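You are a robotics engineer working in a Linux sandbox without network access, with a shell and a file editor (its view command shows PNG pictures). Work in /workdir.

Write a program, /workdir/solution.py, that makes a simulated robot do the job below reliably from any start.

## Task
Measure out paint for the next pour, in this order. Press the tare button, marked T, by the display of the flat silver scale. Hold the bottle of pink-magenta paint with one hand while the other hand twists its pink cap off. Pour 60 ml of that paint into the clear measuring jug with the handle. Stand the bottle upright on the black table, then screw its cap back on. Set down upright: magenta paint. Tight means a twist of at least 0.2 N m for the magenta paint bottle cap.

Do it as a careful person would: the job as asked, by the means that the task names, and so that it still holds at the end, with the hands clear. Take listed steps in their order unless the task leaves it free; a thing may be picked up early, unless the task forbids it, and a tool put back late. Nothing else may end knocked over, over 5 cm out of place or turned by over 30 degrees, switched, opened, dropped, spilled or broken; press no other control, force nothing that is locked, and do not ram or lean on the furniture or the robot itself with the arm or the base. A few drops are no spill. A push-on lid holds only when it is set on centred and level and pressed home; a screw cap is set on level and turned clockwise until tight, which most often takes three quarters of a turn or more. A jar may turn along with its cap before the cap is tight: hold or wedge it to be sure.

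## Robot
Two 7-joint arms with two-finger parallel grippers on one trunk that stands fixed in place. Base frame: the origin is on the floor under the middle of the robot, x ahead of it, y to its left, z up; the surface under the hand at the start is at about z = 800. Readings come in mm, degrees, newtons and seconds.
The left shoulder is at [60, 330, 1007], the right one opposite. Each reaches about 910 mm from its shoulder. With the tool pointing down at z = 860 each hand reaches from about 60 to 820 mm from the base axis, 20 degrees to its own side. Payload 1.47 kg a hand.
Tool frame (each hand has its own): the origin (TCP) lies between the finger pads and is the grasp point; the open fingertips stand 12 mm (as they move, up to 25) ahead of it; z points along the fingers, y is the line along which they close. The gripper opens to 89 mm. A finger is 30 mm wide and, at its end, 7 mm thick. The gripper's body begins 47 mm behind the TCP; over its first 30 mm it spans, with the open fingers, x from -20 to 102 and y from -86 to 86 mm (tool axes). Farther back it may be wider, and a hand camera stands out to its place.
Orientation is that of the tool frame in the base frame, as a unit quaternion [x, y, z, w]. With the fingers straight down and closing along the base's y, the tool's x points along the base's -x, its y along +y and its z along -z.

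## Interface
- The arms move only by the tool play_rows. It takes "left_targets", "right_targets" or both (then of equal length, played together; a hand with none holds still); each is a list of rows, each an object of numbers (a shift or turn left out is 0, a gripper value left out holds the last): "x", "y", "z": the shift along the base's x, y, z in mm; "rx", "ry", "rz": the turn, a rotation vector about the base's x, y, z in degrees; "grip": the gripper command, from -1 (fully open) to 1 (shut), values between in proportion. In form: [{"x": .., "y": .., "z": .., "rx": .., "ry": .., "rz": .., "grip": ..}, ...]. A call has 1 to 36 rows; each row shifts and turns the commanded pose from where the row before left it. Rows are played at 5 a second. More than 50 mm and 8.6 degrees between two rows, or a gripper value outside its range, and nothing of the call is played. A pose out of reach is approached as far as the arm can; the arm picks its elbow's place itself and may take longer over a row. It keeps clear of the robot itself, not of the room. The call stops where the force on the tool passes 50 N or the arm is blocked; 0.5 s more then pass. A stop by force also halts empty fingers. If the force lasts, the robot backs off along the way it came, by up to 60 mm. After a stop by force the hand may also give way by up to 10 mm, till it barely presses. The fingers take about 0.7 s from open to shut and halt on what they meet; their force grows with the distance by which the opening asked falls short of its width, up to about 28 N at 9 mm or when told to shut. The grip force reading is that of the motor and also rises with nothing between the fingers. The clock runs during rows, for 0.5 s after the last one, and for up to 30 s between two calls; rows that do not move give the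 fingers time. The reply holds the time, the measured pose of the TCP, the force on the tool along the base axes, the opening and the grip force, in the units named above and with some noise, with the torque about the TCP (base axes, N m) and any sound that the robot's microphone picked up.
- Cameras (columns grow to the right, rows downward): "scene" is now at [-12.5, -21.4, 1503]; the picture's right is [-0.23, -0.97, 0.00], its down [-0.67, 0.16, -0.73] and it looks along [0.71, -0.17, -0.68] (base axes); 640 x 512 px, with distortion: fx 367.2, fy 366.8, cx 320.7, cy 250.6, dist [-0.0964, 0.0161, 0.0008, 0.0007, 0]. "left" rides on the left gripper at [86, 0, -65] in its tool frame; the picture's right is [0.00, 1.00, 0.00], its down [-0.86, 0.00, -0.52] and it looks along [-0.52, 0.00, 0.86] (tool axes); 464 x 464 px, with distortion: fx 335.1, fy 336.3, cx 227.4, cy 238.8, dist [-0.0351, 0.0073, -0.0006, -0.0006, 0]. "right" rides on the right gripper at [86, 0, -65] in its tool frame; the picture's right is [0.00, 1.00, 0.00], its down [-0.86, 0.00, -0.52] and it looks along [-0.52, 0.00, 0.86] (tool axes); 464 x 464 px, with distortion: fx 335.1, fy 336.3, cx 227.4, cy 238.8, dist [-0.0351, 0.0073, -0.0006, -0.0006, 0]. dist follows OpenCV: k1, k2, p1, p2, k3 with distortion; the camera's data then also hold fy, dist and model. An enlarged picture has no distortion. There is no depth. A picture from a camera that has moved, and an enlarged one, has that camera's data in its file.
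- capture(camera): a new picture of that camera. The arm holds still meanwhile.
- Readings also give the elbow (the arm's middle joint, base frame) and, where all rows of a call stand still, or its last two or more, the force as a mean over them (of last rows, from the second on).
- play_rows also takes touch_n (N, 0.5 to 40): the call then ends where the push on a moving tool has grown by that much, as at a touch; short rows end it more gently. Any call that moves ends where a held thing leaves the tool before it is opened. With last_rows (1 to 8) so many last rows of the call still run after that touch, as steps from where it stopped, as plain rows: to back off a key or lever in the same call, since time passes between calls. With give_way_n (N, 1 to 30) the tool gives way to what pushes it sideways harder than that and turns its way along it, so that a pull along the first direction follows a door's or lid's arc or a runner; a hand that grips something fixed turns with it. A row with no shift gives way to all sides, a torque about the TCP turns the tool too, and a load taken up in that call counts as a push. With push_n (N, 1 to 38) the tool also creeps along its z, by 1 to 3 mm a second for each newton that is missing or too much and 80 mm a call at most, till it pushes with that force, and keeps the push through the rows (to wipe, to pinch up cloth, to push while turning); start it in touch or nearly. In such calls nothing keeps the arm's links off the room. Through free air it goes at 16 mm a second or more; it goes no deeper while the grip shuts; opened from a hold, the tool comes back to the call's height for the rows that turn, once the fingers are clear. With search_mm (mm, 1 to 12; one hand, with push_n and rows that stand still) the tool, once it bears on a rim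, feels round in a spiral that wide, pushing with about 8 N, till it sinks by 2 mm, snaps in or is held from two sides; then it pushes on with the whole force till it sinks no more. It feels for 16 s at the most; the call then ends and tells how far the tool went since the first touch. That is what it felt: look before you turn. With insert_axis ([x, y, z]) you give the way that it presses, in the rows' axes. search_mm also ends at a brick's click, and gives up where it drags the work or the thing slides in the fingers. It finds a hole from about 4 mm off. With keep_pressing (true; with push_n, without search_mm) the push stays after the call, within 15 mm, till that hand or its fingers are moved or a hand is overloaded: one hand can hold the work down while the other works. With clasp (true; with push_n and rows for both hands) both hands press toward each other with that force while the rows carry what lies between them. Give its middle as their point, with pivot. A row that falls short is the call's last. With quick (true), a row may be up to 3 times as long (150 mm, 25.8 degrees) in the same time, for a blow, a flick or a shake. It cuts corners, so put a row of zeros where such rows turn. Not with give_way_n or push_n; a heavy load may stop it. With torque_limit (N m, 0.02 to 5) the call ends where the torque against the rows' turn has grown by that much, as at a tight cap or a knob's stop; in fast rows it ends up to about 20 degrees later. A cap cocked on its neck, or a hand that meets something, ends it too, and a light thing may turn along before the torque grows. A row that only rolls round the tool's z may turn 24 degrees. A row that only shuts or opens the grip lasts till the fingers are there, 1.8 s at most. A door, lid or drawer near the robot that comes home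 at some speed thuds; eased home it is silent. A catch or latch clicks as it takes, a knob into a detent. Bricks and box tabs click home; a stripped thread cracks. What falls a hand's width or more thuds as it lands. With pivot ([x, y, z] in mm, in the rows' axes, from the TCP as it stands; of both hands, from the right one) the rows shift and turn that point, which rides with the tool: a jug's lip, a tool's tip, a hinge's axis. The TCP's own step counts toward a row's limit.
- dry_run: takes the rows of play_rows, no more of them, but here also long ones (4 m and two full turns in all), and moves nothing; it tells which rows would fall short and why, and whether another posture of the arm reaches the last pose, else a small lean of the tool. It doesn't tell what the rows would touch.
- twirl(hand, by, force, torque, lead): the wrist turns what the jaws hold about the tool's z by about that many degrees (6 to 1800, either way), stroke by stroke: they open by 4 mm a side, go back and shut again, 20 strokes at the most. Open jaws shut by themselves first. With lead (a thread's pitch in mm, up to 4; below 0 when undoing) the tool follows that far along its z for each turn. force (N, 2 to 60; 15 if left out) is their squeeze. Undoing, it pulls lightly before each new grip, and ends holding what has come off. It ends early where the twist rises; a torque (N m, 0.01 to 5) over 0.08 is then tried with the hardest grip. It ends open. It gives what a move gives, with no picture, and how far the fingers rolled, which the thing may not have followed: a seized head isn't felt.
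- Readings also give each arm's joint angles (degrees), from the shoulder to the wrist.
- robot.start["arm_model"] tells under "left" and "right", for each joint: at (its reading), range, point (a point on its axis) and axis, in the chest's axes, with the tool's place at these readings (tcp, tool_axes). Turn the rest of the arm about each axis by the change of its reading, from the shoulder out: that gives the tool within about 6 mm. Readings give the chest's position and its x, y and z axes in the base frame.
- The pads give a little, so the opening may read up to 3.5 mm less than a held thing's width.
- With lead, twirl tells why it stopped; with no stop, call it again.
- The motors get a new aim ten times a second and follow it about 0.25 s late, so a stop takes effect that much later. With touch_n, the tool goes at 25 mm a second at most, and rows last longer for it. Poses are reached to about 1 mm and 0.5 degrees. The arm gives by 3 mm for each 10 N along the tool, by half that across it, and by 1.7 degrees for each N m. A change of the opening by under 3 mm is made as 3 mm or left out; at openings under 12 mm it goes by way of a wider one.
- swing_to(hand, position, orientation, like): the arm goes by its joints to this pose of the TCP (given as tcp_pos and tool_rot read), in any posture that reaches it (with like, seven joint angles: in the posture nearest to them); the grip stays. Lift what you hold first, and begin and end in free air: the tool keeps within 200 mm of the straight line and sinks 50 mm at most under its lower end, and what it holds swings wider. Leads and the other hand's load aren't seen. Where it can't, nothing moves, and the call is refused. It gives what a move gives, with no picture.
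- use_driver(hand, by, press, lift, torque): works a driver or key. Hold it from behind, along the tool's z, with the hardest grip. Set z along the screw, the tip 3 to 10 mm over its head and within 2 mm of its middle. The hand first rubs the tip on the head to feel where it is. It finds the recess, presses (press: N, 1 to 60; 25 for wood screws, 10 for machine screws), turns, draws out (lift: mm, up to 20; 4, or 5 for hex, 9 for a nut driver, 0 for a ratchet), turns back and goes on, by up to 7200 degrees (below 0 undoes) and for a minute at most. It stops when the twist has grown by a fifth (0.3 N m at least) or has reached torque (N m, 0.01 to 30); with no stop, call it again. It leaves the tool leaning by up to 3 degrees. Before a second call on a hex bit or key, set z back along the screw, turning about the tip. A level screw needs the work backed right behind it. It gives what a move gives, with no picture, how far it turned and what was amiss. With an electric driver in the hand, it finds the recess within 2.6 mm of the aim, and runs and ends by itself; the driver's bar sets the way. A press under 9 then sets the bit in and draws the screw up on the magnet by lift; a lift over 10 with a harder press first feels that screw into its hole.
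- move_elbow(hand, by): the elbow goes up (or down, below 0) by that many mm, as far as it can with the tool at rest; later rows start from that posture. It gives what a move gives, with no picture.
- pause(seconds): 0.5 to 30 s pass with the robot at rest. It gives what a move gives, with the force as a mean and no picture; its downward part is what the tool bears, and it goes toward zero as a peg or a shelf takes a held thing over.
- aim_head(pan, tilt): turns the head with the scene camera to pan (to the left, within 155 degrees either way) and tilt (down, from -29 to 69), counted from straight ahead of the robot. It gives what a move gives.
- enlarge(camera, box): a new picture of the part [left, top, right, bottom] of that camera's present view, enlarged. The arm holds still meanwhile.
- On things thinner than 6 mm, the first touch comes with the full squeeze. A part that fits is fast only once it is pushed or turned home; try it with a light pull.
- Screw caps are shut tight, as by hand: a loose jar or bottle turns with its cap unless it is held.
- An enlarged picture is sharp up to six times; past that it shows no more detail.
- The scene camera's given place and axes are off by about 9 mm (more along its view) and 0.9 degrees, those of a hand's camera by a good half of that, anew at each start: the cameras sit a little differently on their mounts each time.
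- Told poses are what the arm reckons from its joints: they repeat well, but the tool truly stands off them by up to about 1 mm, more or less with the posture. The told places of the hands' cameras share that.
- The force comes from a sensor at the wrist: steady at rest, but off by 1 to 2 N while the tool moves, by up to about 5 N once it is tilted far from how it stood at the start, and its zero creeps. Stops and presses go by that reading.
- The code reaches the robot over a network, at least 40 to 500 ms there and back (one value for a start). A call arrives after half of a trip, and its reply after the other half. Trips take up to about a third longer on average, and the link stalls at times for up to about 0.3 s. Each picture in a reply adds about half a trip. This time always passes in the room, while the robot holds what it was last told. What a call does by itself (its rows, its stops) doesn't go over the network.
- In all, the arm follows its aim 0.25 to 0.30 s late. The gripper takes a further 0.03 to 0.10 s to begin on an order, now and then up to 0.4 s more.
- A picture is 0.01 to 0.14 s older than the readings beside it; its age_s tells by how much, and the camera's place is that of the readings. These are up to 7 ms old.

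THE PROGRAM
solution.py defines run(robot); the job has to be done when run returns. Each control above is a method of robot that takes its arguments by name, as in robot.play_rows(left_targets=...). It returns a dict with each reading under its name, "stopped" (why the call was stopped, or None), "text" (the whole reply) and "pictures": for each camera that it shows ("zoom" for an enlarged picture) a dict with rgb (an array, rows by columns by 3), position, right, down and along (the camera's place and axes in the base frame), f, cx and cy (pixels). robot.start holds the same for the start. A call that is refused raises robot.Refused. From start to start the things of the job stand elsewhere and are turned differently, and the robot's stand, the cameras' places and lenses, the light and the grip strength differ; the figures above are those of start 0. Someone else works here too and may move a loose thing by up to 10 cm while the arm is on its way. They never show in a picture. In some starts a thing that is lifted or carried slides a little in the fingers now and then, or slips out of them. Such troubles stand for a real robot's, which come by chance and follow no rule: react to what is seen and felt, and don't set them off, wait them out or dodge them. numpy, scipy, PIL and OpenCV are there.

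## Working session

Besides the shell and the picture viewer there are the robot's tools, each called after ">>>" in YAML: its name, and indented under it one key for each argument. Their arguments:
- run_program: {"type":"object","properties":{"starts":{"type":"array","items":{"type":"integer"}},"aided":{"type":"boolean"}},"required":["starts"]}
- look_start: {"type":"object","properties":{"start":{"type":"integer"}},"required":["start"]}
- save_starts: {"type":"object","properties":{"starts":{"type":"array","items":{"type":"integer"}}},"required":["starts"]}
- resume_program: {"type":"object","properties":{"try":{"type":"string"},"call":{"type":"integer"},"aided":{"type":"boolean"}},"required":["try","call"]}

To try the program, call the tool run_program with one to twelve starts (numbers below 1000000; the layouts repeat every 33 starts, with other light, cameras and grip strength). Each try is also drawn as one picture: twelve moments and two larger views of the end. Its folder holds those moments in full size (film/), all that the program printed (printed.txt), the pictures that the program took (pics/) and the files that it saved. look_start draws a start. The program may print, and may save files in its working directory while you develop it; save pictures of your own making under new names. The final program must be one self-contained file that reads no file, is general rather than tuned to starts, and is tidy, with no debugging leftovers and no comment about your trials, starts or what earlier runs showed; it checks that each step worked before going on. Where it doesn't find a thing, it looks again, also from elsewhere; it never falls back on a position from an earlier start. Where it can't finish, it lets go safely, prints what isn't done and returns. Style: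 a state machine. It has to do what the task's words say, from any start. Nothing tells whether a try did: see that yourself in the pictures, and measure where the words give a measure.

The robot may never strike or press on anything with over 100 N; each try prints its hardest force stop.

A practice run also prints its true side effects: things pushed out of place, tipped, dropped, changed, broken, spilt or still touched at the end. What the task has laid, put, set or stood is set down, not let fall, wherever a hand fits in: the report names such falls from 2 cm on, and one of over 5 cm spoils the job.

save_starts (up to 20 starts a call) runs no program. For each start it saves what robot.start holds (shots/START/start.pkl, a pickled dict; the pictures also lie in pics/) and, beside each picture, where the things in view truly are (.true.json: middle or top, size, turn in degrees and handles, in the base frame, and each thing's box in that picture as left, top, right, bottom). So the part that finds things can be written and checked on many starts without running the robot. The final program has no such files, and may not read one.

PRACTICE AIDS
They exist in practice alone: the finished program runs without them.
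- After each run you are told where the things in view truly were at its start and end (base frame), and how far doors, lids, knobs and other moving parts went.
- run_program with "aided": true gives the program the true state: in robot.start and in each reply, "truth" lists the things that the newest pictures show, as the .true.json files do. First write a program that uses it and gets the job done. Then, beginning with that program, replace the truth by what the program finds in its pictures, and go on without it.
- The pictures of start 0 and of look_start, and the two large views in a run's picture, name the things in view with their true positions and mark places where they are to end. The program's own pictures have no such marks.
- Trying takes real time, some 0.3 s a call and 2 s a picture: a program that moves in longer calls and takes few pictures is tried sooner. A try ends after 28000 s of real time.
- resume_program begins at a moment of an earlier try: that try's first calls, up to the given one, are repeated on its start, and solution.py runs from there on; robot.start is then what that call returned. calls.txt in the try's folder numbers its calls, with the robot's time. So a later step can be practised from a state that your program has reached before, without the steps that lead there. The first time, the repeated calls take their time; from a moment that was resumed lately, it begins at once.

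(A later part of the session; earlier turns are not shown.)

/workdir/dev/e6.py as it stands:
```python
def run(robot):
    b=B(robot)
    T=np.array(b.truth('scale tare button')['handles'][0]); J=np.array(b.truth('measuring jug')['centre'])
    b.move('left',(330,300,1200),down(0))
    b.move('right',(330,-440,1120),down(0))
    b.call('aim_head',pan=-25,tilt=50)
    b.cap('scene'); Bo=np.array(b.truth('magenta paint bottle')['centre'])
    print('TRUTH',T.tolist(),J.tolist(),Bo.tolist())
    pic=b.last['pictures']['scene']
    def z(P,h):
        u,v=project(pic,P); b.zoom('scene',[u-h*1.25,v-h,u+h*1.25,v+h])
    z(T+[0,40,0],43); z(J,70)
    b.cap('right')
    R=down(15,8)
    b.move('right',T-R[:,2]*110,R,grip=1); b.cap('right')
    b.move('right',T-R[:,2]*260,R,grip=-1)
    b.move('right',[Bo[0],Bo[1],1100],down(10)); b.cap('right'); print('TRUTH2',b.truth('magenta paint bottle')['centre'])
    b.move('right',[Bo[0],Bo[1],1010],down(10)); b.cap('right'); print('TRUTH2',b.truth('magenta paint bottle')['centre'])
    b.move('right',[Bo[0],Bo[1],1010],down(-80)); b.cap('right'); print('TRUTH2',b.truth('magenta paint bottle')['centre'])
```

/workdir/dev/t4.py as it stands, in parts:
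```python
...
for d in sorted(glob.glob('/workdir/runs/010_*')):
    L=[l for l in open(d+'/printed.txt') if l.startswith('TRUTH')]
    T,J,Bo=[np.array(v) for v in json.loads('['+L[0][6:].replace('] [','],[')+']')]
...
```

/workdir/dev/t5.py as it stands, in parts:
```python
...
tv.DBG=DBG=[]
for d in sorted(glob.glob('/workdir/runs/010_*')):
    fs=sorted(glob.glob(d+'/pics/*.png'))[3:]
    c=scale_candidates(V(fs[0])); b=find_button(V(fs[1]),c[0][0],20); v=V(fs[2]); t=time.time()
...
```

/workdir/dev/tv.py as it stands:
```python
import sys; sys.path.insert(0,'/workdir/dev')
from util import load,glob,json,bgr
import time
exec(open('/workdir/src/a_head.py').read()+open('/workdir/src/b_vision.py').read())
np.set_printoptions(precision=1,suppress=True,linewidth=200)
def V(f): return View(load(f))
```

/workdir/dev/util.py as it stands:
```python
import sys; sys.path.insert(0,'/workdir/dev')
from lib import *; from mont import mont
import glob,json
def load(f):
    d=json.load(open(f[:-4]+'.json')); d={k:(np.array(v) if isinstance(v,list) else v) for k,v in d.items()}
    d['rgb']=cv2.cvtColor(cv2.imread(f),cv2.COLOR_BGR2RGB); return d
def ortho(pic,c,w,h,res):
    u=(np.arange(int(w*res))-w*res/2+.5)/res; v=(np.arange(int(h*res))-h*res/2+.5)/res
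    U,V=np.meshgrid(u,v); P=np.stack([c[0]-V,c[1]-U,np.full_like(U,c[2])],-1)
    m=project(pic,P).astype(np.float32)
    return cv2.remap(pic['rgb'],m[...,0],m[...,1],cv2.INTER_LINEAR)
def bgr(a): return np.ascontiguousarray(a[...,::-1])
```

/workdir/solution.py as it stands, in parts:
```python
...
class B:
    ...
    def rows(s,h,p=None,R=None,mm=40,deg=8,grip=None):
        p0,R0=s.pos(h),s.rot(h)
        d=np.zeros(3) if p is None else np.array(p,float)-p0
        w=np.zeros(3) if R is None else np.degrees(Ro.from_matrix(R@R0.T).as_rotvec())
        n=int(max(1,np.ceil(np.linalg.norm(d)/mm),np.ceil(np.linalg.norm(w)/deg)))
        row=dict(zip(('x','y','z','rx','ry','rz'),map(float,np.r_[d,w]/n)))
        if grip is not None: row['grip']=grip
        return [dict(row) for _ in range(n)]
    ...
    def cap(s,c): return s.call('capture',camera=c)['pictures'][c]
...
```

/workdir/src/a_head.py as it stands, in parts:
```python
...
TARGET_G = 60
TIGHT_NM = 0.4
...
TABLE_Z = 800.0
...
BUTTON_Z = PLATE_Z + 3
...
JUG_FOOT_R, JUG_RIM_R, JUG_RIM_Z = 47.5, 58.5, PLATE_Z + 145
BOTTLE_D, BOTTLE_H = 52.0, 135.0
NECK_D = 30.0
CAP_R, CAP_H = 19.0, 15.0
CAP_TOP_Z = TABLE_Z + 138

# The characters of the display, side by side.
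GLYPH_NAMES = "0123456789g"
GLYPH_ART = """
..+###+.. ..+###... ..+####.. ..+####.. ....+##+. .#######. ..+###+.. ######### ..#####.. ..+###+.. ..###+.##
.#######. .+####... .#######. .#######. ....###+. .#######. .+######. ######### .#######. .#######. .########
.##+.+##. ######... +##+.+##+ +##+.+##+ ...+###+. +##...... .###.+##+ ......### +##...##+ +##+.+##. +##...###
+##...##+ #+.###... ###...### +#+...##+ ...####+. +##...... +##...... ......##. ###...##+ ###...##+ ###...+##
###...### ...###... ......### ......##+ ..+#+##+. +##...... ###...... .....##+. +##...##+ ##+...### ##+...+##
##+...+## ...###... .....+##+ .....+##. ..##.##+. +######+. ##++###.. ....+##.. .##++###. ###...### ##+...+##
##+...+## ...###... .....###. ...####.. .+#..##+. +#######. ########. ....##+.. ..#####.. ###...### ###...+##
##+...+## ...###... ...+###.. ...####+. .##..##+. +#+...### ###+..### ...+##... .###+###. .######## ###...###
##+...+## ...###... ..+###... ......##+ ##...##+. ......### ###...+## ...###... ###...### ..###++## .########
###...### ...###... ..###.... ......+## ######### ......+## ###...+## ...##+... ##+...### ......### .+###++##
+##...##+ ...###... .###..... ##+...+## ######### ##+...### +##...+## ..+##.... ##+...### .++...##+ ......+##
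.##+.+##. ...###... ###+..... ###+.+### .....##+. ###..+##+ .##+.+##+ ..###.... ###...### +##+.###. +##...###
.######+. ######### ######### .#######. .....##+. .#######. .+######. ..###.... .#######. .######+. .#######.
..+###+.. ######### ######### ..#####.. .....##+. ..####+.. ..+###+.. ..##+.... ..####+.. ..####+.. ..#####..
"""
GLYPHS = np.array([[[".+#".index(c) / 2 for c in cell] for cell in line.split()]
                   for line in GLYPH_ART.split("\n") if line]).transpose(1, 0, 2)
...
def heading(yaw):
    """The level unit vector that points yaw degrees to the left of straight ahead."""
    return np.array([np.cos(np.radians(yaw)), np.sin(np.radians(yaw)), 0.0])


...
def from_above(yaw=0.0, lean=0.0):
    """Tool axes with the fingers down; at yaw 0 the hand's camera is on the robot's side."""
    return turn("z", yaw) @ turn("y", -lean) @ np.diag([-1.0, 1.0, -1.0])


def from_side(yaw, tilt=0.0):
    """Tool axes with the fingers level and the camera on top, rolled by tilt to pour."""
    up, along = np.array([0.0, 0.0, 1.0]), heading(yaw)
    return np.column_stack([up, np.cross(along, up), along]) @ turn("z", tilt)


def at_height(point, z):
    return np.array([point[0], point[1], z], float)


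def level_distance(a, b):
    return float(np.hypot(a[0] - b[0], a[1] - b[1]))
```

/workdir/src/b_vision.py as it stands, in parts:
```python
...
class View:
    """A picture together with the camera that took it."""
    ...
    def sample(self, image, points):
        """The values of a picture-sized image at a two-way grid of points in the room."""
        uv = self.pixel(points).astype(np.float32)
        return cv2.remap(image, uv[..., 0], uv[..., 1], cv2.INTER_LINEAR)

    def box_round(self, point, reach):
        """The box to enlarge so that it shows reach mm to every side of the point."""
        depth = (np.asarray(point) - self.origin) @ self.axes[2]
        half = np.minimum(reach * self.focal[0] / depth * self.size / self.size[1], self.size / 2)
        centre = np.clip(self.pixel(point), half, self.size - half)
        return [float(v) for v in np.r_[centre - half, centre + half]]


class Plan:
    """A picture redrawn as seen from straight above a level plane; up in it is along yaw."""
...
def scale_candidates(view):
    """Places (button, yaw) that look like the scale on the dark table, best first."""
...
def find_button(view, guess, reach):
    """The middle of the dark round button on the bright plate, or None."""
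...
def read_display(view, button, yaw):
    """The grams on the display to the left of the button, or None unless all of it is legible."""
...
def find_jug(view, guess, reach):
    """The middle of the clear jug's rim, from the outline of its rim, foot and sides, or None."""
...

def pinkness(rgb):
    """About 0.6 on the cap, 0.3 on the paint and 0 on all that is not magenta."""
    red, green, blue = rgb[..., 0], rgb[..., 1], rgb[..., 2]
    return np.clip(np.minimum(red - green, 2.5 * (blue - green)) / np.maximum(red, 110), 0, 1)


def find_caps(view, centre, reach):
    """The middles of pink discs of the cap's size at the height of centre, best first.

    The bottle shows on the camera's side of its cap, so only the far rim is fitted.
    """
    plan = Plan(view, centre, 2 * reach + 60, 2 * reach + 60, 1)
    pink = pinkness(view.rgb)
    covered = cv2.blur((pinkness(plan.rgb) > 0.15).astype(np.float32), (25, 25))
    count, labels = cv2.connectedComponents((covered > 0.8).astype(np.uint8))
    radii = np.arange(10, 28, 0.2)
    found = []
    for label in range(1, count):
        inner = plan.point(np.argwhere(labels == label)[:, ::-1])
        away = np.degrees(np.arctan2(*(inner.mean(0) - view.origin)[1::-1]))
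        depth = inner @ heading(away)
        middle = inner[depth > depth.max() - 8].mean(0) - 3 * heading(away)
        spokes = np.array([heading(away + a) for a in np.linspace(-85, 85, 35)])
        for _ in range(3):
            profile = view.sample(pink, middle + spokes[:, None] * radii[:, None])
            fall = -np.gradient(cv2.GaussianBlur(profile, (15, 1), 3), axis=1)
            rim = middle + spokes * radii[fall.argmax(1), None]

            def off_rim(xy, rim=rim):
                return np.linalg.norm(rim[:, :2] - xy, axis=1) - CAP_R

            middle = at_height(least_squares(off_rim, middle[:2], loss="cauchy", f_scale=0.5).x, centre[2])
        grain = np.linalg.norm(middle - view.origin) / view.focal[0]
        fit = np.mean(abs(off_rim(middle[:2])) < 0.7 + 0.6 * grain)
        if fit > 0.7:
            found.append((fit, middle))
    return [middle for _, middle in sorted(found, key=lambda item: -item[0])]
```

View /workdir/dev/m.jpg

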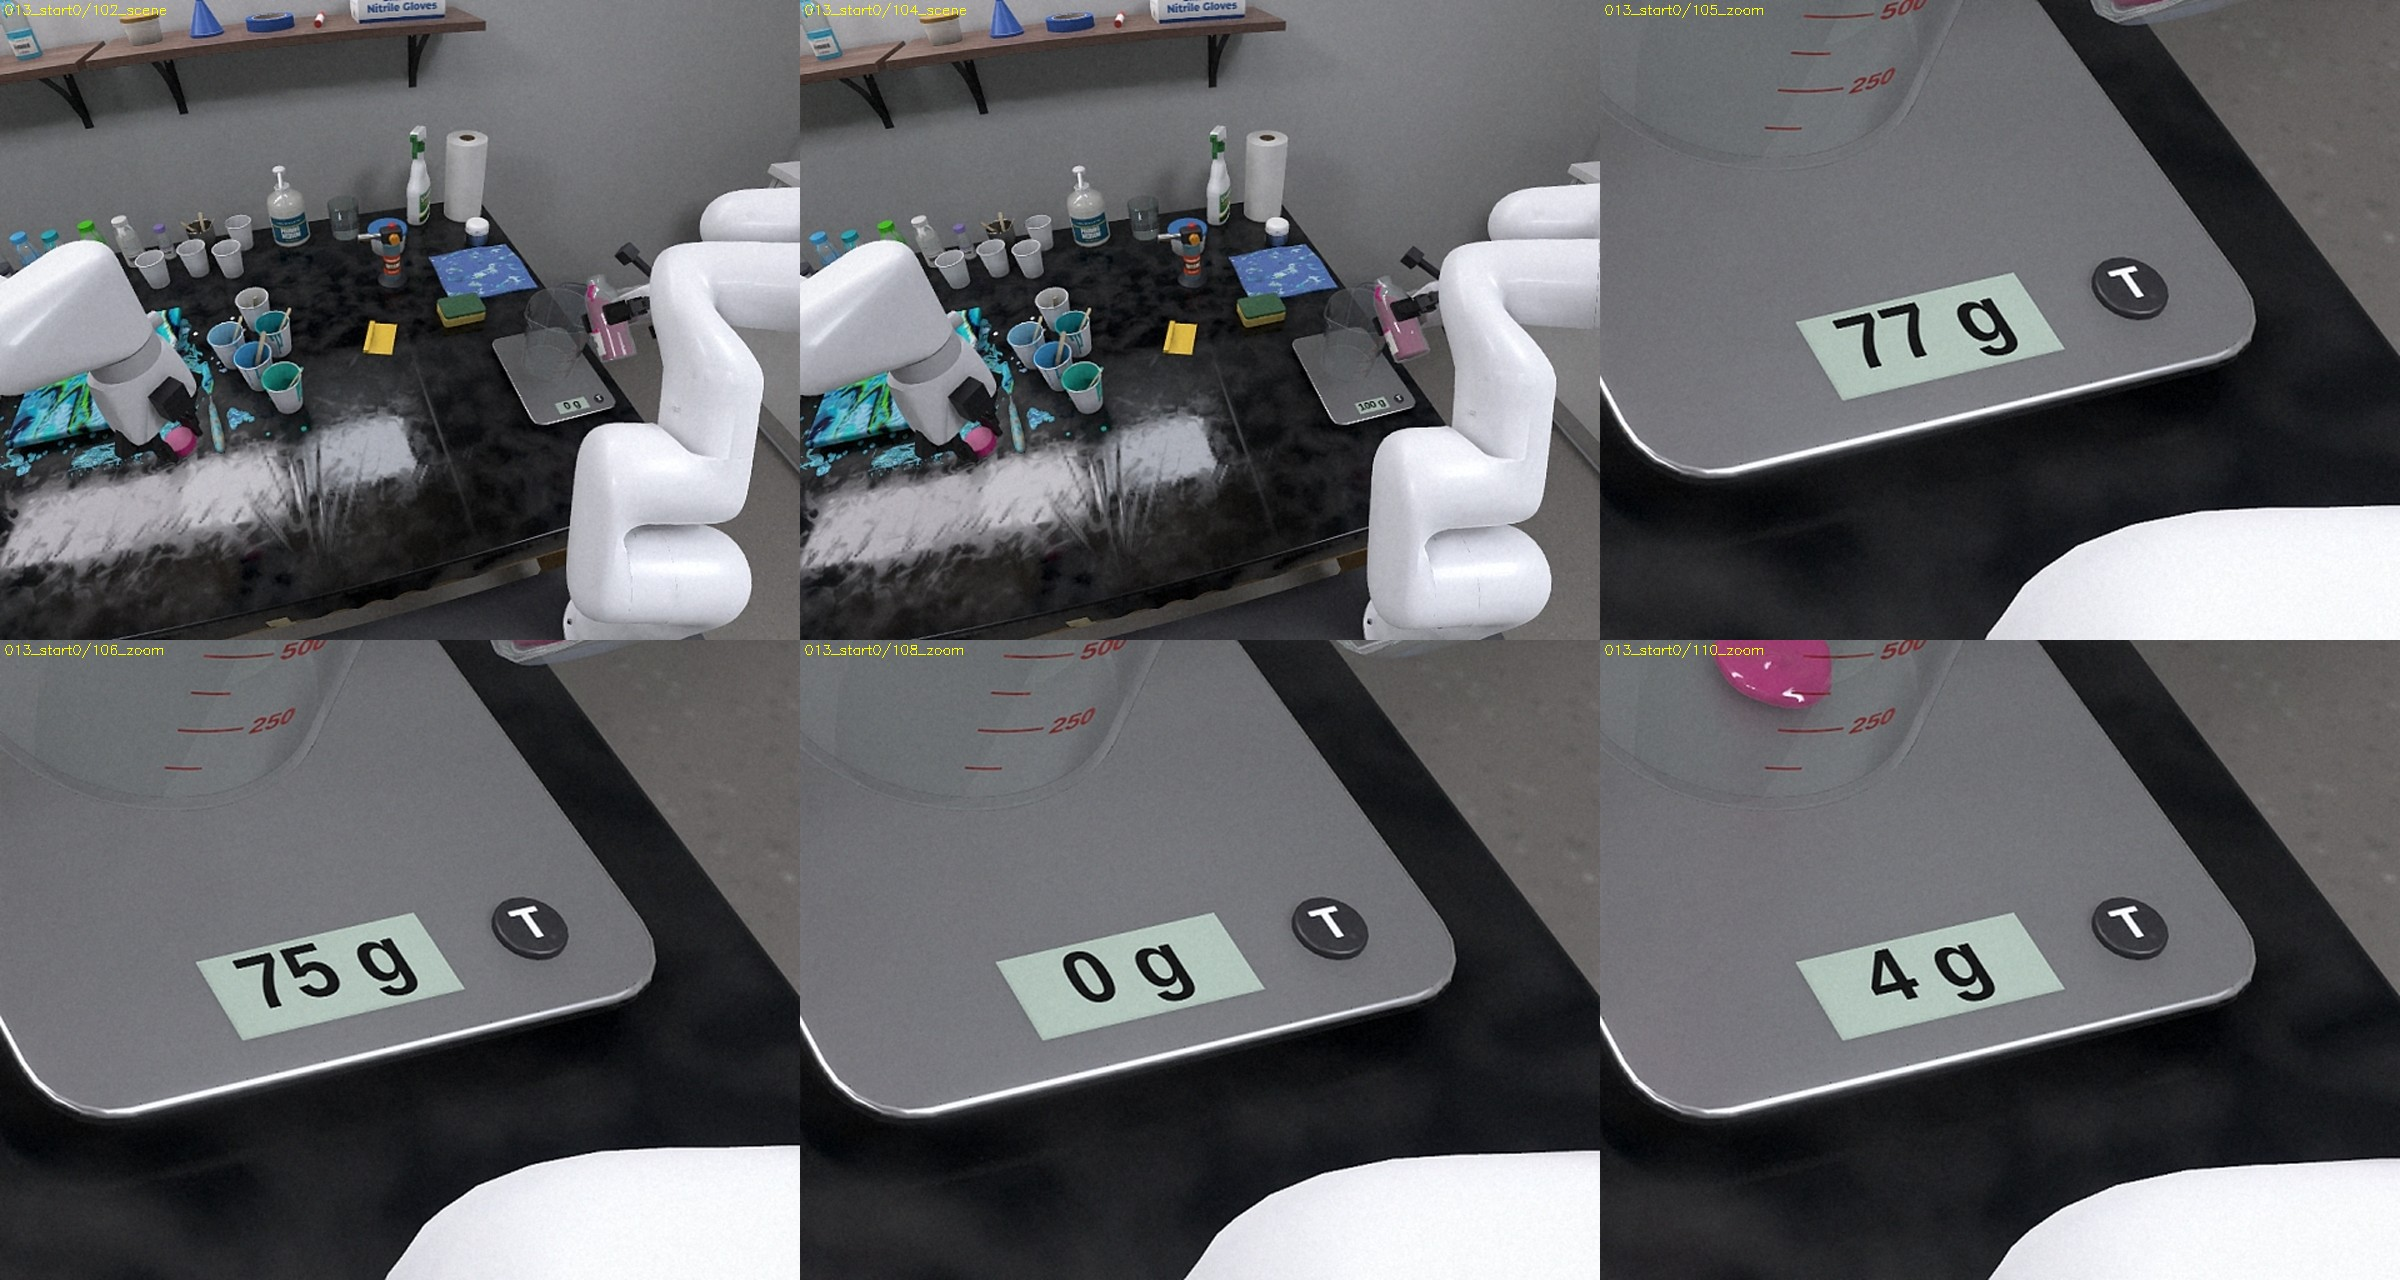

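```bash
cd /workdir; python3 - <<'E'
s=open('src/b_vision.py').read()
a=s.index('def pinkness')
s=s[:a]+'''def pinkness(rgb):
    """About 0.6 on the cap, 0.3 on the paint and 0 on all that is not magenta."""
    red, green, blue = rgb[..., 0], rgb[..., 1], rgb[..., 2]
    chroma = np.minimum.reduce([red - green, 2.5 * (blue - green), 3 * (red - blue) + 130])
    return np.clip(chroma / np.maximum(red, 110), 0, 1)


def find_pink_disc(view, centre, reach, radius=CAP_R, slack=0.1):
    """The middle of the pink disc of about this radius at the height of centre, or None.

    What is under a disc shows on the camera's side of it, so only the far rim is fitted.
    """
    plan = Plan(view, centre, 2 * (reach + radius), 2 * (reach + radius), 1)
    pink = pinkness(view.rgb)
    covered = cv2.blur((pinkness(plan.rgb) > 0.15).astype(np.float32), (25, 25))
    count, labels = cv2.connectedComponents((covered > 0.7).astype(np.uint8))
    radii = np.arange(0.5 * radius, 1.5 * radius, 0.2)
    best, best_fit = None, 0.65
    for label in range(1, count):
        inner = plan.point(np.argwhere(labels == label)[:, ::-1])
        away = np.degrees(np.arctan2(*(inner.mean(0) - view.origin)[1::-1]))
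        depth = inner @ heading(away)
        middle = inner[depth > depth.max() - 8].mean(0) - (radius - 12) * heading(away)
        spokes = np.array([heading(away + a) for a in np.linspace(-85, 85, 35)])
        for _ in range(3):
            profile = view.sample(pink, middle + spokes[:, None] * radii[:, None])
            fall = -np.gradient(cv2.GaussianBlur(profile, (15, 1), 3), axis=1)
            rim = (middle + spokes * radii[fall.argmax(1), None])[:, :2]
            circle = least_squares(lambda c: np.linalg.norm(rim - c[:2], axis=1) - c[2],
                                   [*middle[:2], radius], loss="cauchy", f_scale=0.5,
                                   bounds=([-np.inf, -np.inf, radius * (1 - slack)],
                                           [np.inf, np.inf, radius * (1 + slack)]))
            middle = at_height(circle.x, centre[2])
        grain = np.linalg.norm(middle - view.origin) / view.focal[0]
        fit = np.mean(abs(circle.fun) < 0.7 + 0.6 * grain)
        if fit > best_fit:
            best, best_fit = middle, fit
    return best


def find_paint(view, centre, reach):
    """The middle of the paint's surface in the open bottle; its height is known only roughly."""
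    return find_pink_disc(view, centre, reach, BOTTLE_D / 2 - 1, slack=0.2)


def cap_lower_edge(view):
    """For the hand that holds the bottle: the picture rows where the cap ends, from left to right."""
    columns = (view.middle[0] + np.linspace(-0.16, 0.16, 9) * view.focal[0]).astype(int)
    top = pinkness(cv2.GaussianBlur(view.rgb, (0, 0), 1.5))[:int(view.middle[1]), columns] > 0.3
    ends = top[:-1] & ~top[1:] & (np.cumsum(top, axis=0)[:-1] > 50)
    return np.where(ends.any(0), ends.argmax(0), np.nan)

'''
open('src/b_vision.py','w').write(s)
E
cat > src/c_motion.py <<'E'

# ---------------------------------------------------------------- the robot

class Setback(Exception):
    """A step did not work; the job goes on from the given state, or ends if there is none."""

    def __init__(self, reason, state=None):
        super().__init__(reason)
        self.state = state


class Link:
    """Passes calls to the robot and keeps its latest readings."""

    def __init__(self, robot):
        self.robot = robot
        self.readings = dict(robot.start)

    def call(self, name, **arguments):
        reply = getattr(self.robot, name)(**arguments)
        self.readings.update(reply)
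        return reply

    def look(self, camera):
        return View(self.call("capture", camera=camera)["pictures"][camera])

    def enlarge(self, camera, box):
        return View(self.call("enlarge", camera=camera, box=box)["pictures"]["zoom"])


class Hand:
    """One arm with its gripper and camera."""

    def __init__(self, link, name):
        self.link, self.name = link, name

    def reading(self, what):
        return self.link.readings[f"{self.name}_{what}"]

    @property
    def position(self):
        return np.array(self.reading("tcp_pos"), float)

    @property
    def axes(self):
        return Rotation.from_quat(self.reading("tool_rot")).as_matrix()

    def look(self):
        return self.link.look(self.name)

    def holds(self, width):
        return self.reading("grasp_force") > 5 and -4.5 < self.reading("gripper_width") - width < 4

    def play(self, rows, **options):
        """Plays the rows; gives the reason if they were stopped, else None."""
        for first in range(0, len(rows), 36):
            reply = self.link.call("play_rows", **{f"{self.name}_targets": rows[first:first + 36]}, **options)
            if reply["stopped"]:
                return reply["stopped"]
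        return None

    def move(self, position, axes=None, step=40.0, turn_step=8.0, **options):
        """Goes straight to the pose, by at most step mm and turn_step degrees a row."""
        shift, spin = np.asarray(position, float) - self.position, np.zeros(3)
        if axes is not None:
            spin = Rotation.from_matrix(axes @ self.axes.T).as_rotvec(degrees=True)
        count = int(np.ceil(max(np.linalg.norm(shift) / step, np.linalg.norm(spin) / turn_step, 1)))
        row = dict(zip(("x", "y", "z", "rx", "ry", "rz"), (np.r_[shift, spin] / count).tolist()))
        return self.play([row] * count, **options)

    def move_exactly(self, position, axes=None):
        for _ in range(4):
            self.move(position, axes, step=20)
            if np.linalg.norm(self.position - position) < 0.5:
                break

    def go_to_height(self, z, step=30.0):
        return self.move(at_height(self.position, z), step=step)

    def feel_towards(self, position, force):
        """Goes slowly towards the position; tells whether something stopped it on the way."""
        return self.move(position, step=3, touch_n=force) is not None

    def face(self, yaw):
        """With the fingers down, rolls to this yaw the way round that leaves the wrist most play."""
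        now = np.degrees(np.arctan2(-self.axes[1, 0], -self.axes[0, 0]))
        wrist, sense = self.reading("joint angles")[6], 1 if self.name == "left" else -1
        roll = min(((yaw - now) % 360, (yaw - now) % 360 - 360), key=lambda r: abs(wrist + sense * r))
        if abs(roll) > 0.5:
            count = int(np.ceil(abs(roll) / 15))
            self.play([dict(zip(("rx", "ry", "rz"), (-self.axes[:, 2] * roll / count).tolist()))] * count)

    def open(self, width=89.0):
        self.play([{"grip": 1 - 2 * width / 89}])

    def shut(self):
        self.play([{"grip": 1.0}])

    def swing(self, position, axes, posture):
        """Goes through free air to the pose, in the posture nearest to the given joint angles."""
        try:
            self.link.call("swing_to", hand=self.name, position=[float(v) for v in position],
                           orientation=Rotation.from_matrix(axes).as_quat().tolist(), like=posture)
        except self.link.robot.Refused:
            self.move(position, axes)
        if np.linalg.norm(self.position - position) > 20:
            raise Setback(f"the {self.name} arm can't reach its place")

    def twirl(self, by, torque):
        """Turns the cap along its thread; gives the reason for stopping and the degrees rolled."""
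        reply = self.link.call("twirl", hand=self.name, by=by, lead=float(np.copysign(THREAD_PITCH, by)),
                               force=40, torque=torque)
        return reply["stopped"] or "", abs(float(reply.get("fingers rolled", 0)))

    def locate(self, find, guess, yaws, height=72.0):
        """The place of a thing, from pictures taken above it at several yaws, or None.

        The camera's mounting error turns with the hand and the thing does not, which tells them apart.
        """
        guess = np.array(guess, float)
        for _ in range(4):
            self.move(guess + (0, 0, height))
            terms, seen = [], []
            for yaw in yaws:
                self.face(yaw)
                point = find(self.look(), guess, 110)
                if point is None:
                    continue
                if level_distance(point, guess) > 30:
                    guess, seen = point, None
                    break
                terms.append(np.hstack([np.eye(2), self.axes[:2, :2]]))
                seen.append(point[:2])
            if seen is None:
                continue
            if len(seen) < 2:
                return None
            terms, seen = np.vstack(terms), np.hstack(seen)
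            solution = np.linalg.lstsq(terms, seen, rcond=None)[0]
            if abs(terms @ solution - seen).max() < 1.5 and np.hypot(*solution[2:]) < 28:
                return at_height(solution, guess[2])
        return None

E
cat > src/d_job.py <<'E'

# ---------------------------------------------------------------- the job

class Job:
    """The state machine. Each state does one step, checks it and gives the next state's name."""

    STEPS = ("press the tare button", "twist the cap off", "pour the paint",
             "stand the bottle on the table", "screw the cap back on")
    MOST_VISITS = 6

    def __init__(self, robot):
        self.link = Link(robot)
        self.left, self.right = Hand(self.link, "left"), Hand(self.link, "right")
        self.done = set()
        self.head = None                # pan and tilt at which the scale was found
        self.scene = None               # the scene camera's view at that aim
        self.seen_button = None         # the button's place as that camera has it
        self.button = None              # its true place
        self.scale_yaw = 0.0
        self.jug = None                 # the middle of the jug's rim
        self.bottle = None              # where the cap on the bottle was last seen
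        self.bench = None               # the spot where both hands work on the bottle
        self.neck = None                # the bottle's axis there, as the left arm has it
        self.cap = None                 # where the loose cap was last seen
        self.cap_edge = None            # the tight cap's lower edge in the right hand's picture
        self.presses = 0

    def run(self):
        state, visits = "prepare", {}
        while state != "finished":
            visits[state] = visits.get(state, 0) + 1
            try:
                if visits[state] > self.MOST_VISITS:
                    raise Setback("it was tried too often")
                state = getattr(self, state)()
            except (Setback, self.link.robot.Refused) as trouble:
                print(f"{state.replace('_', ' ')}: {trouble}")
                state = getattr(trouble, "state", None)
                if state is None:
                    self.let_go()
                    break
        missing = [step for step in self.STEPS if step not in self.done]
        print("Not done: " + "; ".join(missing) if missing else "The job is done.")

    # ------------------------------------------------------------ shared moves and looks

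    def park(self, hand):
        position, yaw, posture = PARKED[hand.name]
        if hand.position[2] < FREE_Z - 5:
            hand.go_to_height(FREE_Z)
        hand.swing(position, from_above(yaw), posture)

    def survey(self, find):
        """Turns the head from aim to aim until find makes something of its picture."""
        for aim in HEAD_AIMS:
            self.link.call("aim_head", pan=aim[0], tilt=aim[1])
            found = find(self.link.look("scene"))
            if found is not None:
                return found, aim
        return None, None

    def watch_scale(self):
        self.link.call("aim_head", pan=self.head[0], tilt=self.head[1])

    def weigh(self):
        """The grams on the display as the scene camera sees them, or None."""
        box = self.scene.box_round(self.seen_button + 35 * heading(self.scale_yaw + 90), 75)
        return read_display(self.link.enlarge("scene", box), self.seen_button, self.scale_yaw)

    def weigh_at_rest(self):
        readings = []
        for _ in range(10):
            self.link.call("pause", seconds=1.5)
            readings.append(self.weigh())
            if readings[-3:] == readings[-1:] * 3:
                break
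        return readings[-1]

    def look_for_jug(self):
        plate = self.seen_button + 86 * heading(self.scale_yaw) + 55 * heading(self.scale_yaw + 90)
        view = self.link.enlarge("scene", self.scene.box_round(plate + (0, 0, 70), 170))
        rim = find_jug(view, plate, 70)
        return None if rim is None else rim + self.button - self.seen_button

    def side_pose(self, back=0.0):
        """The right hand's pose round the bottle at the bench, or so far behind it."""
        return at_height(self.bench, BODY_GRIP_Z) - (2 + back) * heading(SIDE_YAW), from_side(SIDE_YAW)

    def grasp_from_above(self, hand, top, width, find, opening=89.0):
        """Takes the round thing whose top is at the given place; tells whether the hand holds it."""
        hand.open(opening)
        hand.move_exactly(top + (0, 0, 45))
        if not hand.feel_towards(top + (0, 0, TOP_GRIP), 3) and find(hand.look()):
            hand.shut()
            if hand.holds(width):
                return True
            hand.open(opening)
        hand.go_to_height(top[2] + 72)
        return False

    def set_down(self, hand, z, opening=89.0):
        """Lowers what the hand holds until the table bears it, at about height z, and opens."""
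        hand.feel_towards(at_height(hand.position, z - 20), 3)
        hand.open(opening)

    def carry_to_bench(self, hand, width, goal):
        """Carries the bottle, held at its top, low over the table to the goal and stands it there."""
        start = hand.position
        z, route = start[2] + 12, [goal]
        if level_distance(start, goal) > 40:
            lane = np.clip(start[1], self.button[1] + 190, goal[1] - 70)
            route = [(start[0], lane), (goal[0], lane), goal]
        hand.go_to_height(z, step=6)
        for point in route:
            if hand.holds(width):
                hand.move(at_height(point, z), step=20)
        arrived = hand.holds(width)
        if arrived:
            hand.move_exactly(at_height(goal, z))
            hand.feel_towards(at_height(goal, start[2] - 20), 3)
            arrived = hand.holds(width)
        hand.open()
        hand.go_to_height(CAP_TOP_Z + 72)
        return arrived

    def let_go(self):
        """Sets down whatever is held and takes the hands away."""
        for release in (self.release_cap, self.release_bottle):
            try:
                release()
            except (Setback, self.link.robot.Refused) as trouble:
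                print(f"letting go: {trouble}")

    def release_cap(self):
        if self.left.holds(2 * CAP_R) and self.left.position[2] > CAP_TOP_Z + 30:
            self.lay_cap_down()
        self.left.open(60)
        self.left.go_to_height(max(FREE_Z, self.left.position[2]))

    def release_bottle(self):
        if self.right.holds(BOTTLE_D) and self.right.position[2] > BODY_GRIP_Z + 30:
            self.stand_bottle()
        self.right.open()
        if abs(self.right.axes[2, 2]) < 0.5 and self.right.position[2] < FREE_Z - 5:
            self.right.move(self.side_pose(back=60)[0] * (1, 1, 0) + (0, 0, self.right.position[2]), step=15)
        self.right.go_to_height(max(FREE_Z, self.right.position[2]))

    # ------------------------------------------------------------ states: the scale

    def prepare(self):
        self.park(self.left)
        self.park(self.right)
        return "find_scale"

    def find_scale(self):
        def legible_scale(view):
            for guess, yaw in scale_candidates(view):
                close = self.link.enlarge("scene", view.box_round(guess + 35 * heading(yaw + 90), 75))
                button = find_button(close, guess, 20)
                if button is not None and read_display(close, button, yaw) is not None:
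                    return view, button, yaw
            return None

        found, self.head = self.survey(legible_scale)
        if found is None:
            raise Setback("the scale isn't in sight", "prepare")
        self.scene, self.seen_button, self.scale_yaw = found
        return "tare"

    def tare(self):
        hand = self.right
        hand.move(at_height(self.seen_button, FREE_Z))
        self.button = hand.locate(lambda view, guess, _: find_button(view, guess, 60), self.seen_button,
                                  (-90, -45, 0), height=JUG_RIM_Z + 60 - BUTTON_Z)
        if self.button is None:
            raise Setback("the hand's camera doesn't find the button", "prepare")
        self.bench = self.button + (-26, 510, CAP_TOP_Z - BUTTON_Z)

        # The hand leans away from the jug and presses with the edge of its shut fingertips.
        axes = from_above(self.scale_yaw + 4, lean=12)
        on_button = self.button - axes @ (11, 0, 25)
        clear = on_button - 200 * axes[:, 2]
        hand.shut()
        hand.move(clear, axes)
        hand.move(on_button - 15 * axes[:, 2], axes, step=25)
        hand.move(on_button - (0, 0, 8), step=1.5, touch_n=min(8 + 9 * self.presses, 40))
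        self.presses += 1
        hand.move(on_button - 15 * axes[:, 2])
        hand.move(clear)
        hand.open()
        self.park(hand)

        grams = self.weigh_at_rest()
        if grams is None:
            view = hand.look()
            button = find_button(view, self.button, 30)
            if button is not None:
                box = view.box_round(button + 35 * heading(self.scale_yaw + 90), 75)
                grams = read_display(self.link.enlarge("right", box), button, self.scale_yaw)
        if grams != 0:
            raise Setback(f"the display reads {grams}", "find_scale")
        self.done.add("press the tare button")
        self.jug = self.look_for_jug()
        return "find_bottle"

    # ------------------------------------------------------------ states: opening the bottle

    def find_bottle(self):
        self.bottle, _ = self.survey(lambda view: find_pink_disc(view, (450, -50, CAP_TOP_Z), 400))
        if self.bottle is None:
            self.park(self.left)
            self.park(self.right)
            raise Setback("the bottle isn't in sight", "find_bottle")
        return "fetch_bottle"

    def fetch_bottle(self):
        """Brings the bottle by its cap to the bench, which centres it along the side grasp's way."""
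        hand = self.right
        hand.move(at_height(self.bottle, FREE_Z))
        top = hand.locate(find_pink_disc, self.bottle, (SIDE_YAW - 180, SIDE_YAW - 135, SIDE_YAW - 90))
        if top is None:
            self.park(hand)
            raise Setback("the bottle isn't where it was seen", "find_bottle")
        self.bottle = top
        if not self.grasp_from_above(hand, top, 2 * CAP_R, lambda view: near(find_pink_disc, view, top, 15)):
            raise Setback("the cap wasn't between the fingers", "fetch_bottle")
        if not self.carry_to_bench(hand, 2 * CAP_R, self.bench):
            self.bottle = at_height(hand.position, CAP_TOP_Z)
            raise Setback("the bottle slipped from the fingers", "fetch_bottle")
        return "hold_bottle"

    def hold_bottle(self):
        hand = self.right
        behind, axes = self.side_pose(back=50)
        hand.go_to_height(FREE_Z)
        hand.swing(at_height(behind, FREE_Z), axes, SIDE_POSTURE)
        hand.move(at_height(behind, CAP_TOP_Z + 55), axes)
        if near(find_pink_disc, hand.look(), self.bench, 22) and not hand.feel_towards(behind, 5):
            if self.close_on_bottle():
                return "uncap"
        self.release_bottle()
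        self.park(hand)
        raise Setback("the bottle isn't at its place", "find_bottle")

    def close_on_bottle(self):
        position, axes = self.side_pose()
        if self.right.feel_towards(position, 3):
            return False
        self.right.move_exactly(position, axes)
        self.right.shut()
        return self.right.holds(BOTTLE_D)

    def uncap(self):
        hand = self.left
        if self.cap_edge is None:
            self.cap_edge = cap_lower_edge(self.right.look())
        hand.move(at_height(self.bench, FREE_Z))
        self.neck = hand.locate(find_pink_disc, self.bench, (SIDE_YAW - 90, SIDE_YAW - 45, SIDE_YAW))
        if self.neck is None or level_distance(self.neck, self.bench) > 8:
            self.park(hand)
            self.release_bottle()
            self.park(self.right)
            raise Setback("the bottle isn't in the middle of the grip", "find_bottle")
        if not self.grasp_from_above(hand, self.neck, 2 * CAP_R, lambda view: True, opening=60):
            raise Setback("the cap wasn't between the fingers", "uncap")
        self.unscrew("uncap")
        self.done.add("twist the cap off")
        return "lay_cap_down"

    def unscrew(self, on_failure):
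        hand = self.left
        for _ in range(3):
            why, _ = hand.twirl(-720, 1.5)
            if "come off" in why:
                hand.feel_towards(hand.position + (0, 0, 25), 6)
                if hand.position[2] > CAP_TOP_Z + TOP_GRIP + 20 or not hand.holds(2 * CAP_R):
                    return
            hand.open(60)
            hand.move_exactly(self.neck + (0, 0, TOP_GRIP))
        hand.go_to_height(CAP_TOP_Z + 72)
        raise Setback("the cap doesn't come off", on_failure)

    def lay_cap_down(self):
        hand = self.left
        self.cap = at_height(self.bench + (-40, 170, 0), TABLE_Z + CAP_H)
        for goal in (at_height(self.cap, hand.position[2]), self.cap + (0, 0, TOP_GRIP + 25)):
            if hand.holds(2 * CAP_R):
                hand.move(goal, step=25)
        if hand.holds(2 * CAP_R):
            self.set_down(hand, self.cap[2] + TOP_GRIP, opening=60)
        else:
            print("lay cap down: the cap slipped from the fingers")
            hand.open(60)
        hand.go_to_height(FREE_Z)
        return "pick_cap_up" if "stand the bottle on the table" in self.done else "pour"

    # ------------------------------------------------------------ states: pouring

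    def tip(self, tilt):
        """Rolls the bottle to this tilt. From 45 degrees on its lip is over the middle of the jug."""
        axes = from_side(POUR_YAW, tilt)
        short = np.interp(tilt, (0, 45), (110, 5)) * heading(POUR_YAW - 90) + 6 * heading(POUR_YAW)
        self.right.move(at_height(self.jug - short - axes @ LIP, POUR_Z), axes, step=25, turn_step=6)
        if not self.right.holds(BOTTLE_D):
            raise Setback("the bottle slipped from the fingers")

    def pour(self):
        hand = self.right
        self.watch_scale()
        if self.jug is None:
            self.jug = self.button + (86, 55, JUG_RIM_Z - BUTTON_Z)
        hand.go_to_height(POUR_Z, step=20)
        self.tip(0)
        self.jug = self.look_for_jug()
        if self.jug is None:
            raise Setback("the jug isn't on the scale")
        self.tip(25)
        self.tip(45)
        tilt, surplus = 50.0, FLOW_SURPLUS_G
        grams = self.weigh_at_rest()
        for _ in range(4):
            if grams is None or grams >= TARGET_G - 2 or tilt >= MOST_TILT:
                break
            tilt, last = self.run_paint(grams, TARGET_G + surplus, tilt)
            self.tip(tilt - 15)
            grams = self.weigh_at_rest()
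            tilt -= 2
        for tilt in (45, 25, 0):
            self.tip(tilt)
        print(f"The scale shows {grams} g of paint.")
        if grams is not None and abs(grams - TARGET_G) <= 5:
            self.done.add("pour the paint")
        return "stand_bottle"

    def run_paint(self, before, goal, tilt):
        """Steers the flow by the tilt, ever slower, until the display is about to reach the goal."""
        times, weights = [], []
        for _ in range(120):
            self.tip(tilt)
            grams = self.weigh()
            if grams is None:
                break
            times.append(self.link.readings["t"])
            weights.append(grams)
            missing = goal - grams
            if grams <= before or len(weights) < 2:
                step = np.clip((TARGET_G - before) / 30, 0.4, 2.0)
            else:
                back = min(len(times), 3 if missing < 20 else 2)
                rate = max(0.0, (grams - weights[-back]) / (times[-1] - times[-back]))
                if missing <= rate * (STOP_LAG_S + (times[-1] - times[-2]) / 2):
                    break
                step = np.clip(np.sqrt(np.clip(missing / 6, 0.7, 5)) - np.sqrt(rate), -2, 1.5)
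            if tilt >= MOST_TILT and weights[-6:] == [grams] * 6:
                break
            tilt = min(tilt + float(step), MOST_TILT)
        return tilt, weights[-1] if weights else before

    def stand_bottle(self):
        hand = self.right
        position, axes = self.side_pose()
        hand.move(hand.position, from_side(POUR_YAW))
        hand.move(at_height(position, POUR_Z), axes, step=25)
        hand.go_to_height(BODY_GRIP_Z + 55, step=20)
        self.set_down(hand, BODY_GRIP_Z)
        behind, _ = self.side_pose(back=60)
        hand.move(at_height(behind, hand.position[2]), step=15)
        hand.move(behind, axes)
        self.bottle = self.neck
        return "centre_bottle"

    # ------------------------------------------------------------ states: closing the bottle

    def centre_bottle(self):
        """Puts the neck back on the axis where the cap came off, as the bottle may have slid."""
        hand = self.left
        hand.move(at_height(self.bottle, FREE_Z))
        paint = hand.locate(find_paint, at_height(self.bottle, PAINT_Z),
                            (SIDE_YAW, SIDE_YAW - 45, SIDE_YAW - 90), height=CAP_TOP_Z + 72 - PAINT_Z)
        if paint is None:
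            print("centre bottle: the paint isn't seen from above")
        else:
            self.bottle = at_height(paint, CAP_TOP_Z)
        hand.face(SIDE_YAW - 90)
        if not self.grasp_from_above(hand, self.bottle - (0, 0, 3), NECK_D, lambda view: True):
            raise Setback("the neck wasn't between the fingers", "centre_bottle")
        if not self.carry_to_bench(hand, NECK_D, self.neck):
            self.bottle = at_height(hand.position, CAP_TOP_Z)
            raise Setback("the bottle slipped from the fingers", "centre_bottle")
        self.bottle = self.neck
        if not self.close_on_bottle():
            self.right.open()
            self.right.move(*self.side_pose(back=60), step=15)
            raise Setback("the bottle isn't at its place", "centre_bottle")
        self.done.add("stand the bottle on the table")
        return "pick_cap_up"

    def pick_cap_up(self):
        hand = self.left
        hand.move(at_height(self.cap, max(hand.position[2], CAP_TOP_Z + 72)))
        top = hand.locate(find_pink_disc, self.cap, (SIDE_YAW - 90, SIDE_YAW - 45, SIDE_YAW))
        if top is None:
            self.park(hand)
            top, _ = self.survey(lambda view: find_pink_disc(view, self.cap, 350))
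            if top is None:
                raise Setback("the cap isn't in sight", "pick_cap_up")
            self.cap = top
            raise Setback("the cap isn't where it was laid", "pick_cap_up")
        self.cap = top
        if not self.grasp_from_above(hand, top + (0, 0, 2), 2 * CAP_R,
                                     lambda view: near(find_pink_disc, view, top, 15), opening=60):
            raise Setback("the cap wasn't between the fingers", "pick_cap_up")
        return "screw_cap_on"

    def cap_in_hand(self):
        """The cap's place in the left tool's frame, or None."""
        hand = self.left
        top = find_pink_disc(hand.look(), hand.position - (0, 0, TOP_GRIP + 2), 25)
        return None if top is None else (top - hand.position) @ hand.axes

    def screw_cap_on(self):
        hand = self.left
        seat = self.cap_in_hand()
        above = self.neck + (0, 0, TOP_GRIP + CAP_H + 20)
        for goal in (at_height(hand.position, above[2]), above):
            if hand.holds(2 * CAP_R):
                hand.move(goal, step=25)
        if not hand.holds(2 * CAP_R):
            hand.open(60)
            raise Setback("the cap slipped from the fingers", "pick_cap_up")
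        hand.move_exactly(above, from_above(SIDE_YAW))
        now = self.cap_in_hand()
        if seat is not None and (now is None or np.linalg.norm(now - seat) > 1.2):
            raise Setback("the cap slid in the fingers", "lay_cap_down")
        hand.move(self.neck + (0, 0, TOP_GRIP), step=1.5, touch_n=4)
        hand.twirl(1080, TIGHT_NM)
        return "check_cap"

    def check_cap(self):
        """Takes the cap afresh at its full depth and tightens it; it has to sit as low and level as before."""
        hand = self.left
        hand.open(58)
        hand.move_exactly(self.neck + (0, 0, TOP_GRIP))
        hand.shut()
        if not hand.holds(2 * CAP_R):
            hand.open(60)
            hand.go_to_height(CAP_TOP_Z + 72)
            raise Setback("the cap isn't on the neck", "pick_cap_up")
        why, rolled = hand.twirl(360, TIGHT_NM)
        if "torque" not in why or rolled > 90:
            raise Setback("the cap still turns", "check_cap")
        hand.open(58)
        hand.go_to_height(CAP_TOP_Z + 72)
        rise = self.cap_edge - cap_lower_edge(self.right.look())
        print("rise", rise)
        self.done.add("screw the cap back on")
        return "withdraw"

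    def withdraw(self):
        self.park(self.left)
        self.release_bottle()
        if not near(find_pink_disc, self.link.look("scene"), self.bench, 50):
            print("withdraw: the capped bottle isn't seen at its place")
        return "finished"


def run(robot):
    Job(robot).run()
E
python3 - <<'E'
s=open('/workdir/src/a_head.py').read()
s=s.replace('''CAP_TOP_Z = TABLE_Z + 138
''','''CAP_TOP_Z = TABLE_Z + 138
PAINT_Z = TABLE_Z + 55
THREAD_PITCH = 3.0

# How the hands work.
FREE_Z = TABLE_Z + 320          # a hand at this height clears all that stands near
TOP_GRIP = 11.0                 # the TCP's height over the top of a thing taken from above
BODY_GRIP_Z = TABLE_Z + 58
SIDE_YAW, POUR_YAW = 100.0, 95.0
SIDE_POSTURE = [19, 0, 0, 140, 95, 85, -140]
PARKED = {"left": ((330, 300, 1200), 30, [30, -34, -13, 107, -8, 106, -133]),
          "right": ((300, -520, 1130), -20, [60, -65, -39, 119, -39, 115, -135])}
HEAD_AIMS = ((-25, 50), (5, 52), (-50, 48), (30, 52))

# Pouring.
LIP = np.array([BOTTLE_H - 58, NECK_D / 2, 2])      # in the right tool's frame
POUR_Z = JUG_RIM_Z + 77         # keeps the lower finger's knuckle above the rim
MOST_TILT = 115.0
FLOW_SURPLUS_G = 4.0            # the display reads this much high while paint runs
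STOP_LAG_S = 1.2                # paint keeps coming this long after the picture that ends the pour
''')
open('/workdir/src/a_head.py','w').write(s)
s=open('/workdir/src/b_vision.py').read()
s=s.replace('''def cap_lower_edge''','''def near(find, view, place, within):
    """Whether find sees its thing within so many mm of the place."""
    point = find(view, place, 60)
    return point is not None and level_distance(point, place) < within


def cap_lower_edge''')
open('/workdir/src/b_vision.py','w').write(s)
E
cat > dev/wrap.py <<'E'


# ---- development wrapper: logs every call, with a hard call budget
import sys as _sys
np.set_printoptions(precision=1, suppress=True, linewidth=200)
_LOG = open("log.txt", "w", buffering=1)
def _log(*a): print(*a, file=_LOG)
class _Budget(BaseException): pass
_call = Link.call
_count = [0]
def _logged(self, name, **k):
    _count[0] += 1
    if _count[0] > 900: raise _Budget()
    r = _call(self, name, **k)
    who = [f.f_code.co_name for f in (_sys._getframe(i) for i in range(1, 6))]
    who = ">".join(w for w in who[::-1] if w not in ("run", "play", "_state", "_fn"))
    hand = k.get("hand") or ("left" if "left_targets" in k else "right" if "right_targets" in k else None)
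    line = f"{_count[0]} t={self.readings['t']} {who} {name}"
    if hand:
        line += f" {hand[0].upper()} p={r[hand+'_tcp_pos']} w={r[hand+'_gripper_width']} F={r[hand+'_ft_force']} q={[round(v) for v in r[hand+'_joint angles']]} el={[round(v) for v in r[hand+'_elbow']]}"
    if r.get("stopped"): line += " STOP " + r["stopped"][:110]
    for l in r["text"].split("\n"):
        if l.startswith(("heard", "fingers rolled")) or "short" in l: line += " | " + l[:150]
    for t in r.get("truth", []) if r.get("pictures") else []:
        if "magenta" in t["name"]: line += f" [{t['name'][-3:]} {t['centre']} tilt {t.get('tilt')}]"
    _log(line)
    return r
Link.call = _logged
def _trace(name):
    f = globals()[name]
    def _fn(*a, **k):
        v = f(*a, **k); _log("     ", name, "->", v); return v
    globals()[name] = _fn
for _n in ("read_display", "find_jug", "find_button", "find_pink_disc", "cap_lower_edge"): _trace(_n)
_loc = Hand.locate
def _fn(self, *a, **k):
    v = _loc(self, *a, **k); _log("   LOCATE ->", v); return v
Hand.locate = _fn
_print = print
def print(*a, **k):
    _print(*a, **k)
    if "file" not in k: _print("PRINT", *a, file=_LOG)
_run = run
def run(robot):
    try: _run(robot)
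    except _Budget: print("BUDGET EXCEEDED")
E
cat > dev/build.sh <<'E'
#!/bin/bash
cd /workdir; cat src/a_head.py src/b_vision.py src/c_motion.py src/d_job.py > dev/clean.py
if [ "$1" = clean ]; then cp dev/clean.py solution.py; else cat dev/clean.py dev/wrap.py $2 > solution.py; fi
python3 -c "import ast;ast.parse(open('solution.py').read())" && wc -l solution.py
E
chmod +x dev/build.sh; dev/build.sh dev; grep -n "while" solution.py | grep -v '#\|"""'
```

```text
979 solution.py
495:        while state != "finished":
```

```bash
cd /workdir; wc -l src/*.py dev/wrap.py solution.py; cat > dev/t3.py <<'E'
from tv import *
for d in sorted(glob.glob('/workdir/runs/010_*')):
    L=[l for l in open(d+'/printed.txt') if l.startswith('TRUTH')]
    T,J,Bo=[np.array(v) for v in json.loads('['+L[0][6:].replace('] [','],[')+']')]
    fs=sorted(glob.glob(d+'/pics/*.png'))[3:]
    t=time.time(); cs=find_pink_disc(V(fs[0]),(450,-50,CAP_TOP_Z),400); t=time.time()-t
    ch=[find_pink_disc(V(f),at_height(cs,CAP_TOP_Z),110) for f in fs[5:]]
    print(d[-7:],(cs-Bo)[:2],[None if x is None else (x-Bo)[:2].round(1).tolist() for x in ch],round(t,2))
for f in ('006_start0/pics/051_right','011_start0/pics/089_right','008_start0/pics/085_right'): print(cap_lower_edge(V(f'/workdir/runs/{f}.png')))
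for f in ('042','044'): print(find_pink_disc(V(f'/workdir/runs/006_start0/pics/{f}_right.png'),np.array([368,25,938.]),60))
E
timeout 200 python3 dev/t3.py
```

```text
   96 src/a_head.py
  226 src/b_vision.py
  143 src/c_motion.py
  468 src/d_job.py
   46 dev/wrap.py
  979 solution.py
 1958 total
_start1 [ 2.2 -7.9] [[-3.2, 0.6], [-0.7, 0.3], [0.3, 1.5]] 0.25
start10 [ 8.7 -2. ] [[1.2, 1.2], [1.9, 0.5], [1.1, -0.5]] 0.15
start11 [-13.8   8.6] [[-6.3, -0.4], [-7.9, -0.2], [0.4, 7.6]] 0.14
start14 [-8.8 -9.1] [[1.5, -1.5], [4.5, -0.3], [-0.6, -4.3]] 0.15
_start2 [12.5 13.9] [[-0.3, 1.0], [0.5, 1.5], [1.6, -0.2]] 0.15
start22 [8.1 5.5] [[3.5, 1.3], [3.6, 0.3], [0.2, -3.3]] 0.14
start26 [-12.2  -2.9] [[2.0, -1.5], [2.1, 0.4], [0.6, -1.8]] 0.14
start29 [-6.6 -8. ] [[2.1, -2.7], [4.3, -2.8], [-3.5, -4.0]] 0.17
_start3 [2.2 0.5] [[-9.3, 3.4], [-7.8, 3.2], [2.9, 8.6]] 0.16
start32 [-15.3   3. ] [[7.4, -2.1], [8.2, -3.1], [0.3, -9.6]] 0.14
_start6 [31.3  1.8] [[-3.6, -1.1], [-0.1, 0.4], [0.7, 0.3]] 0.13
_start8 [-7.6 -7. ] [[5.3, -5.6], [6.9, -4.7], [-5.6, -6.6]] 0.13
[206. 206. 206. 206. 205. 203. 201. 197. 192.]
[205. 206. 206. 205. 204. 203. 200. 197. 191.]
[nan nan nan nan nan nan nan nan nan]
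[366.7  19.8 938. ]
[365.8  19.1 938. ]
```

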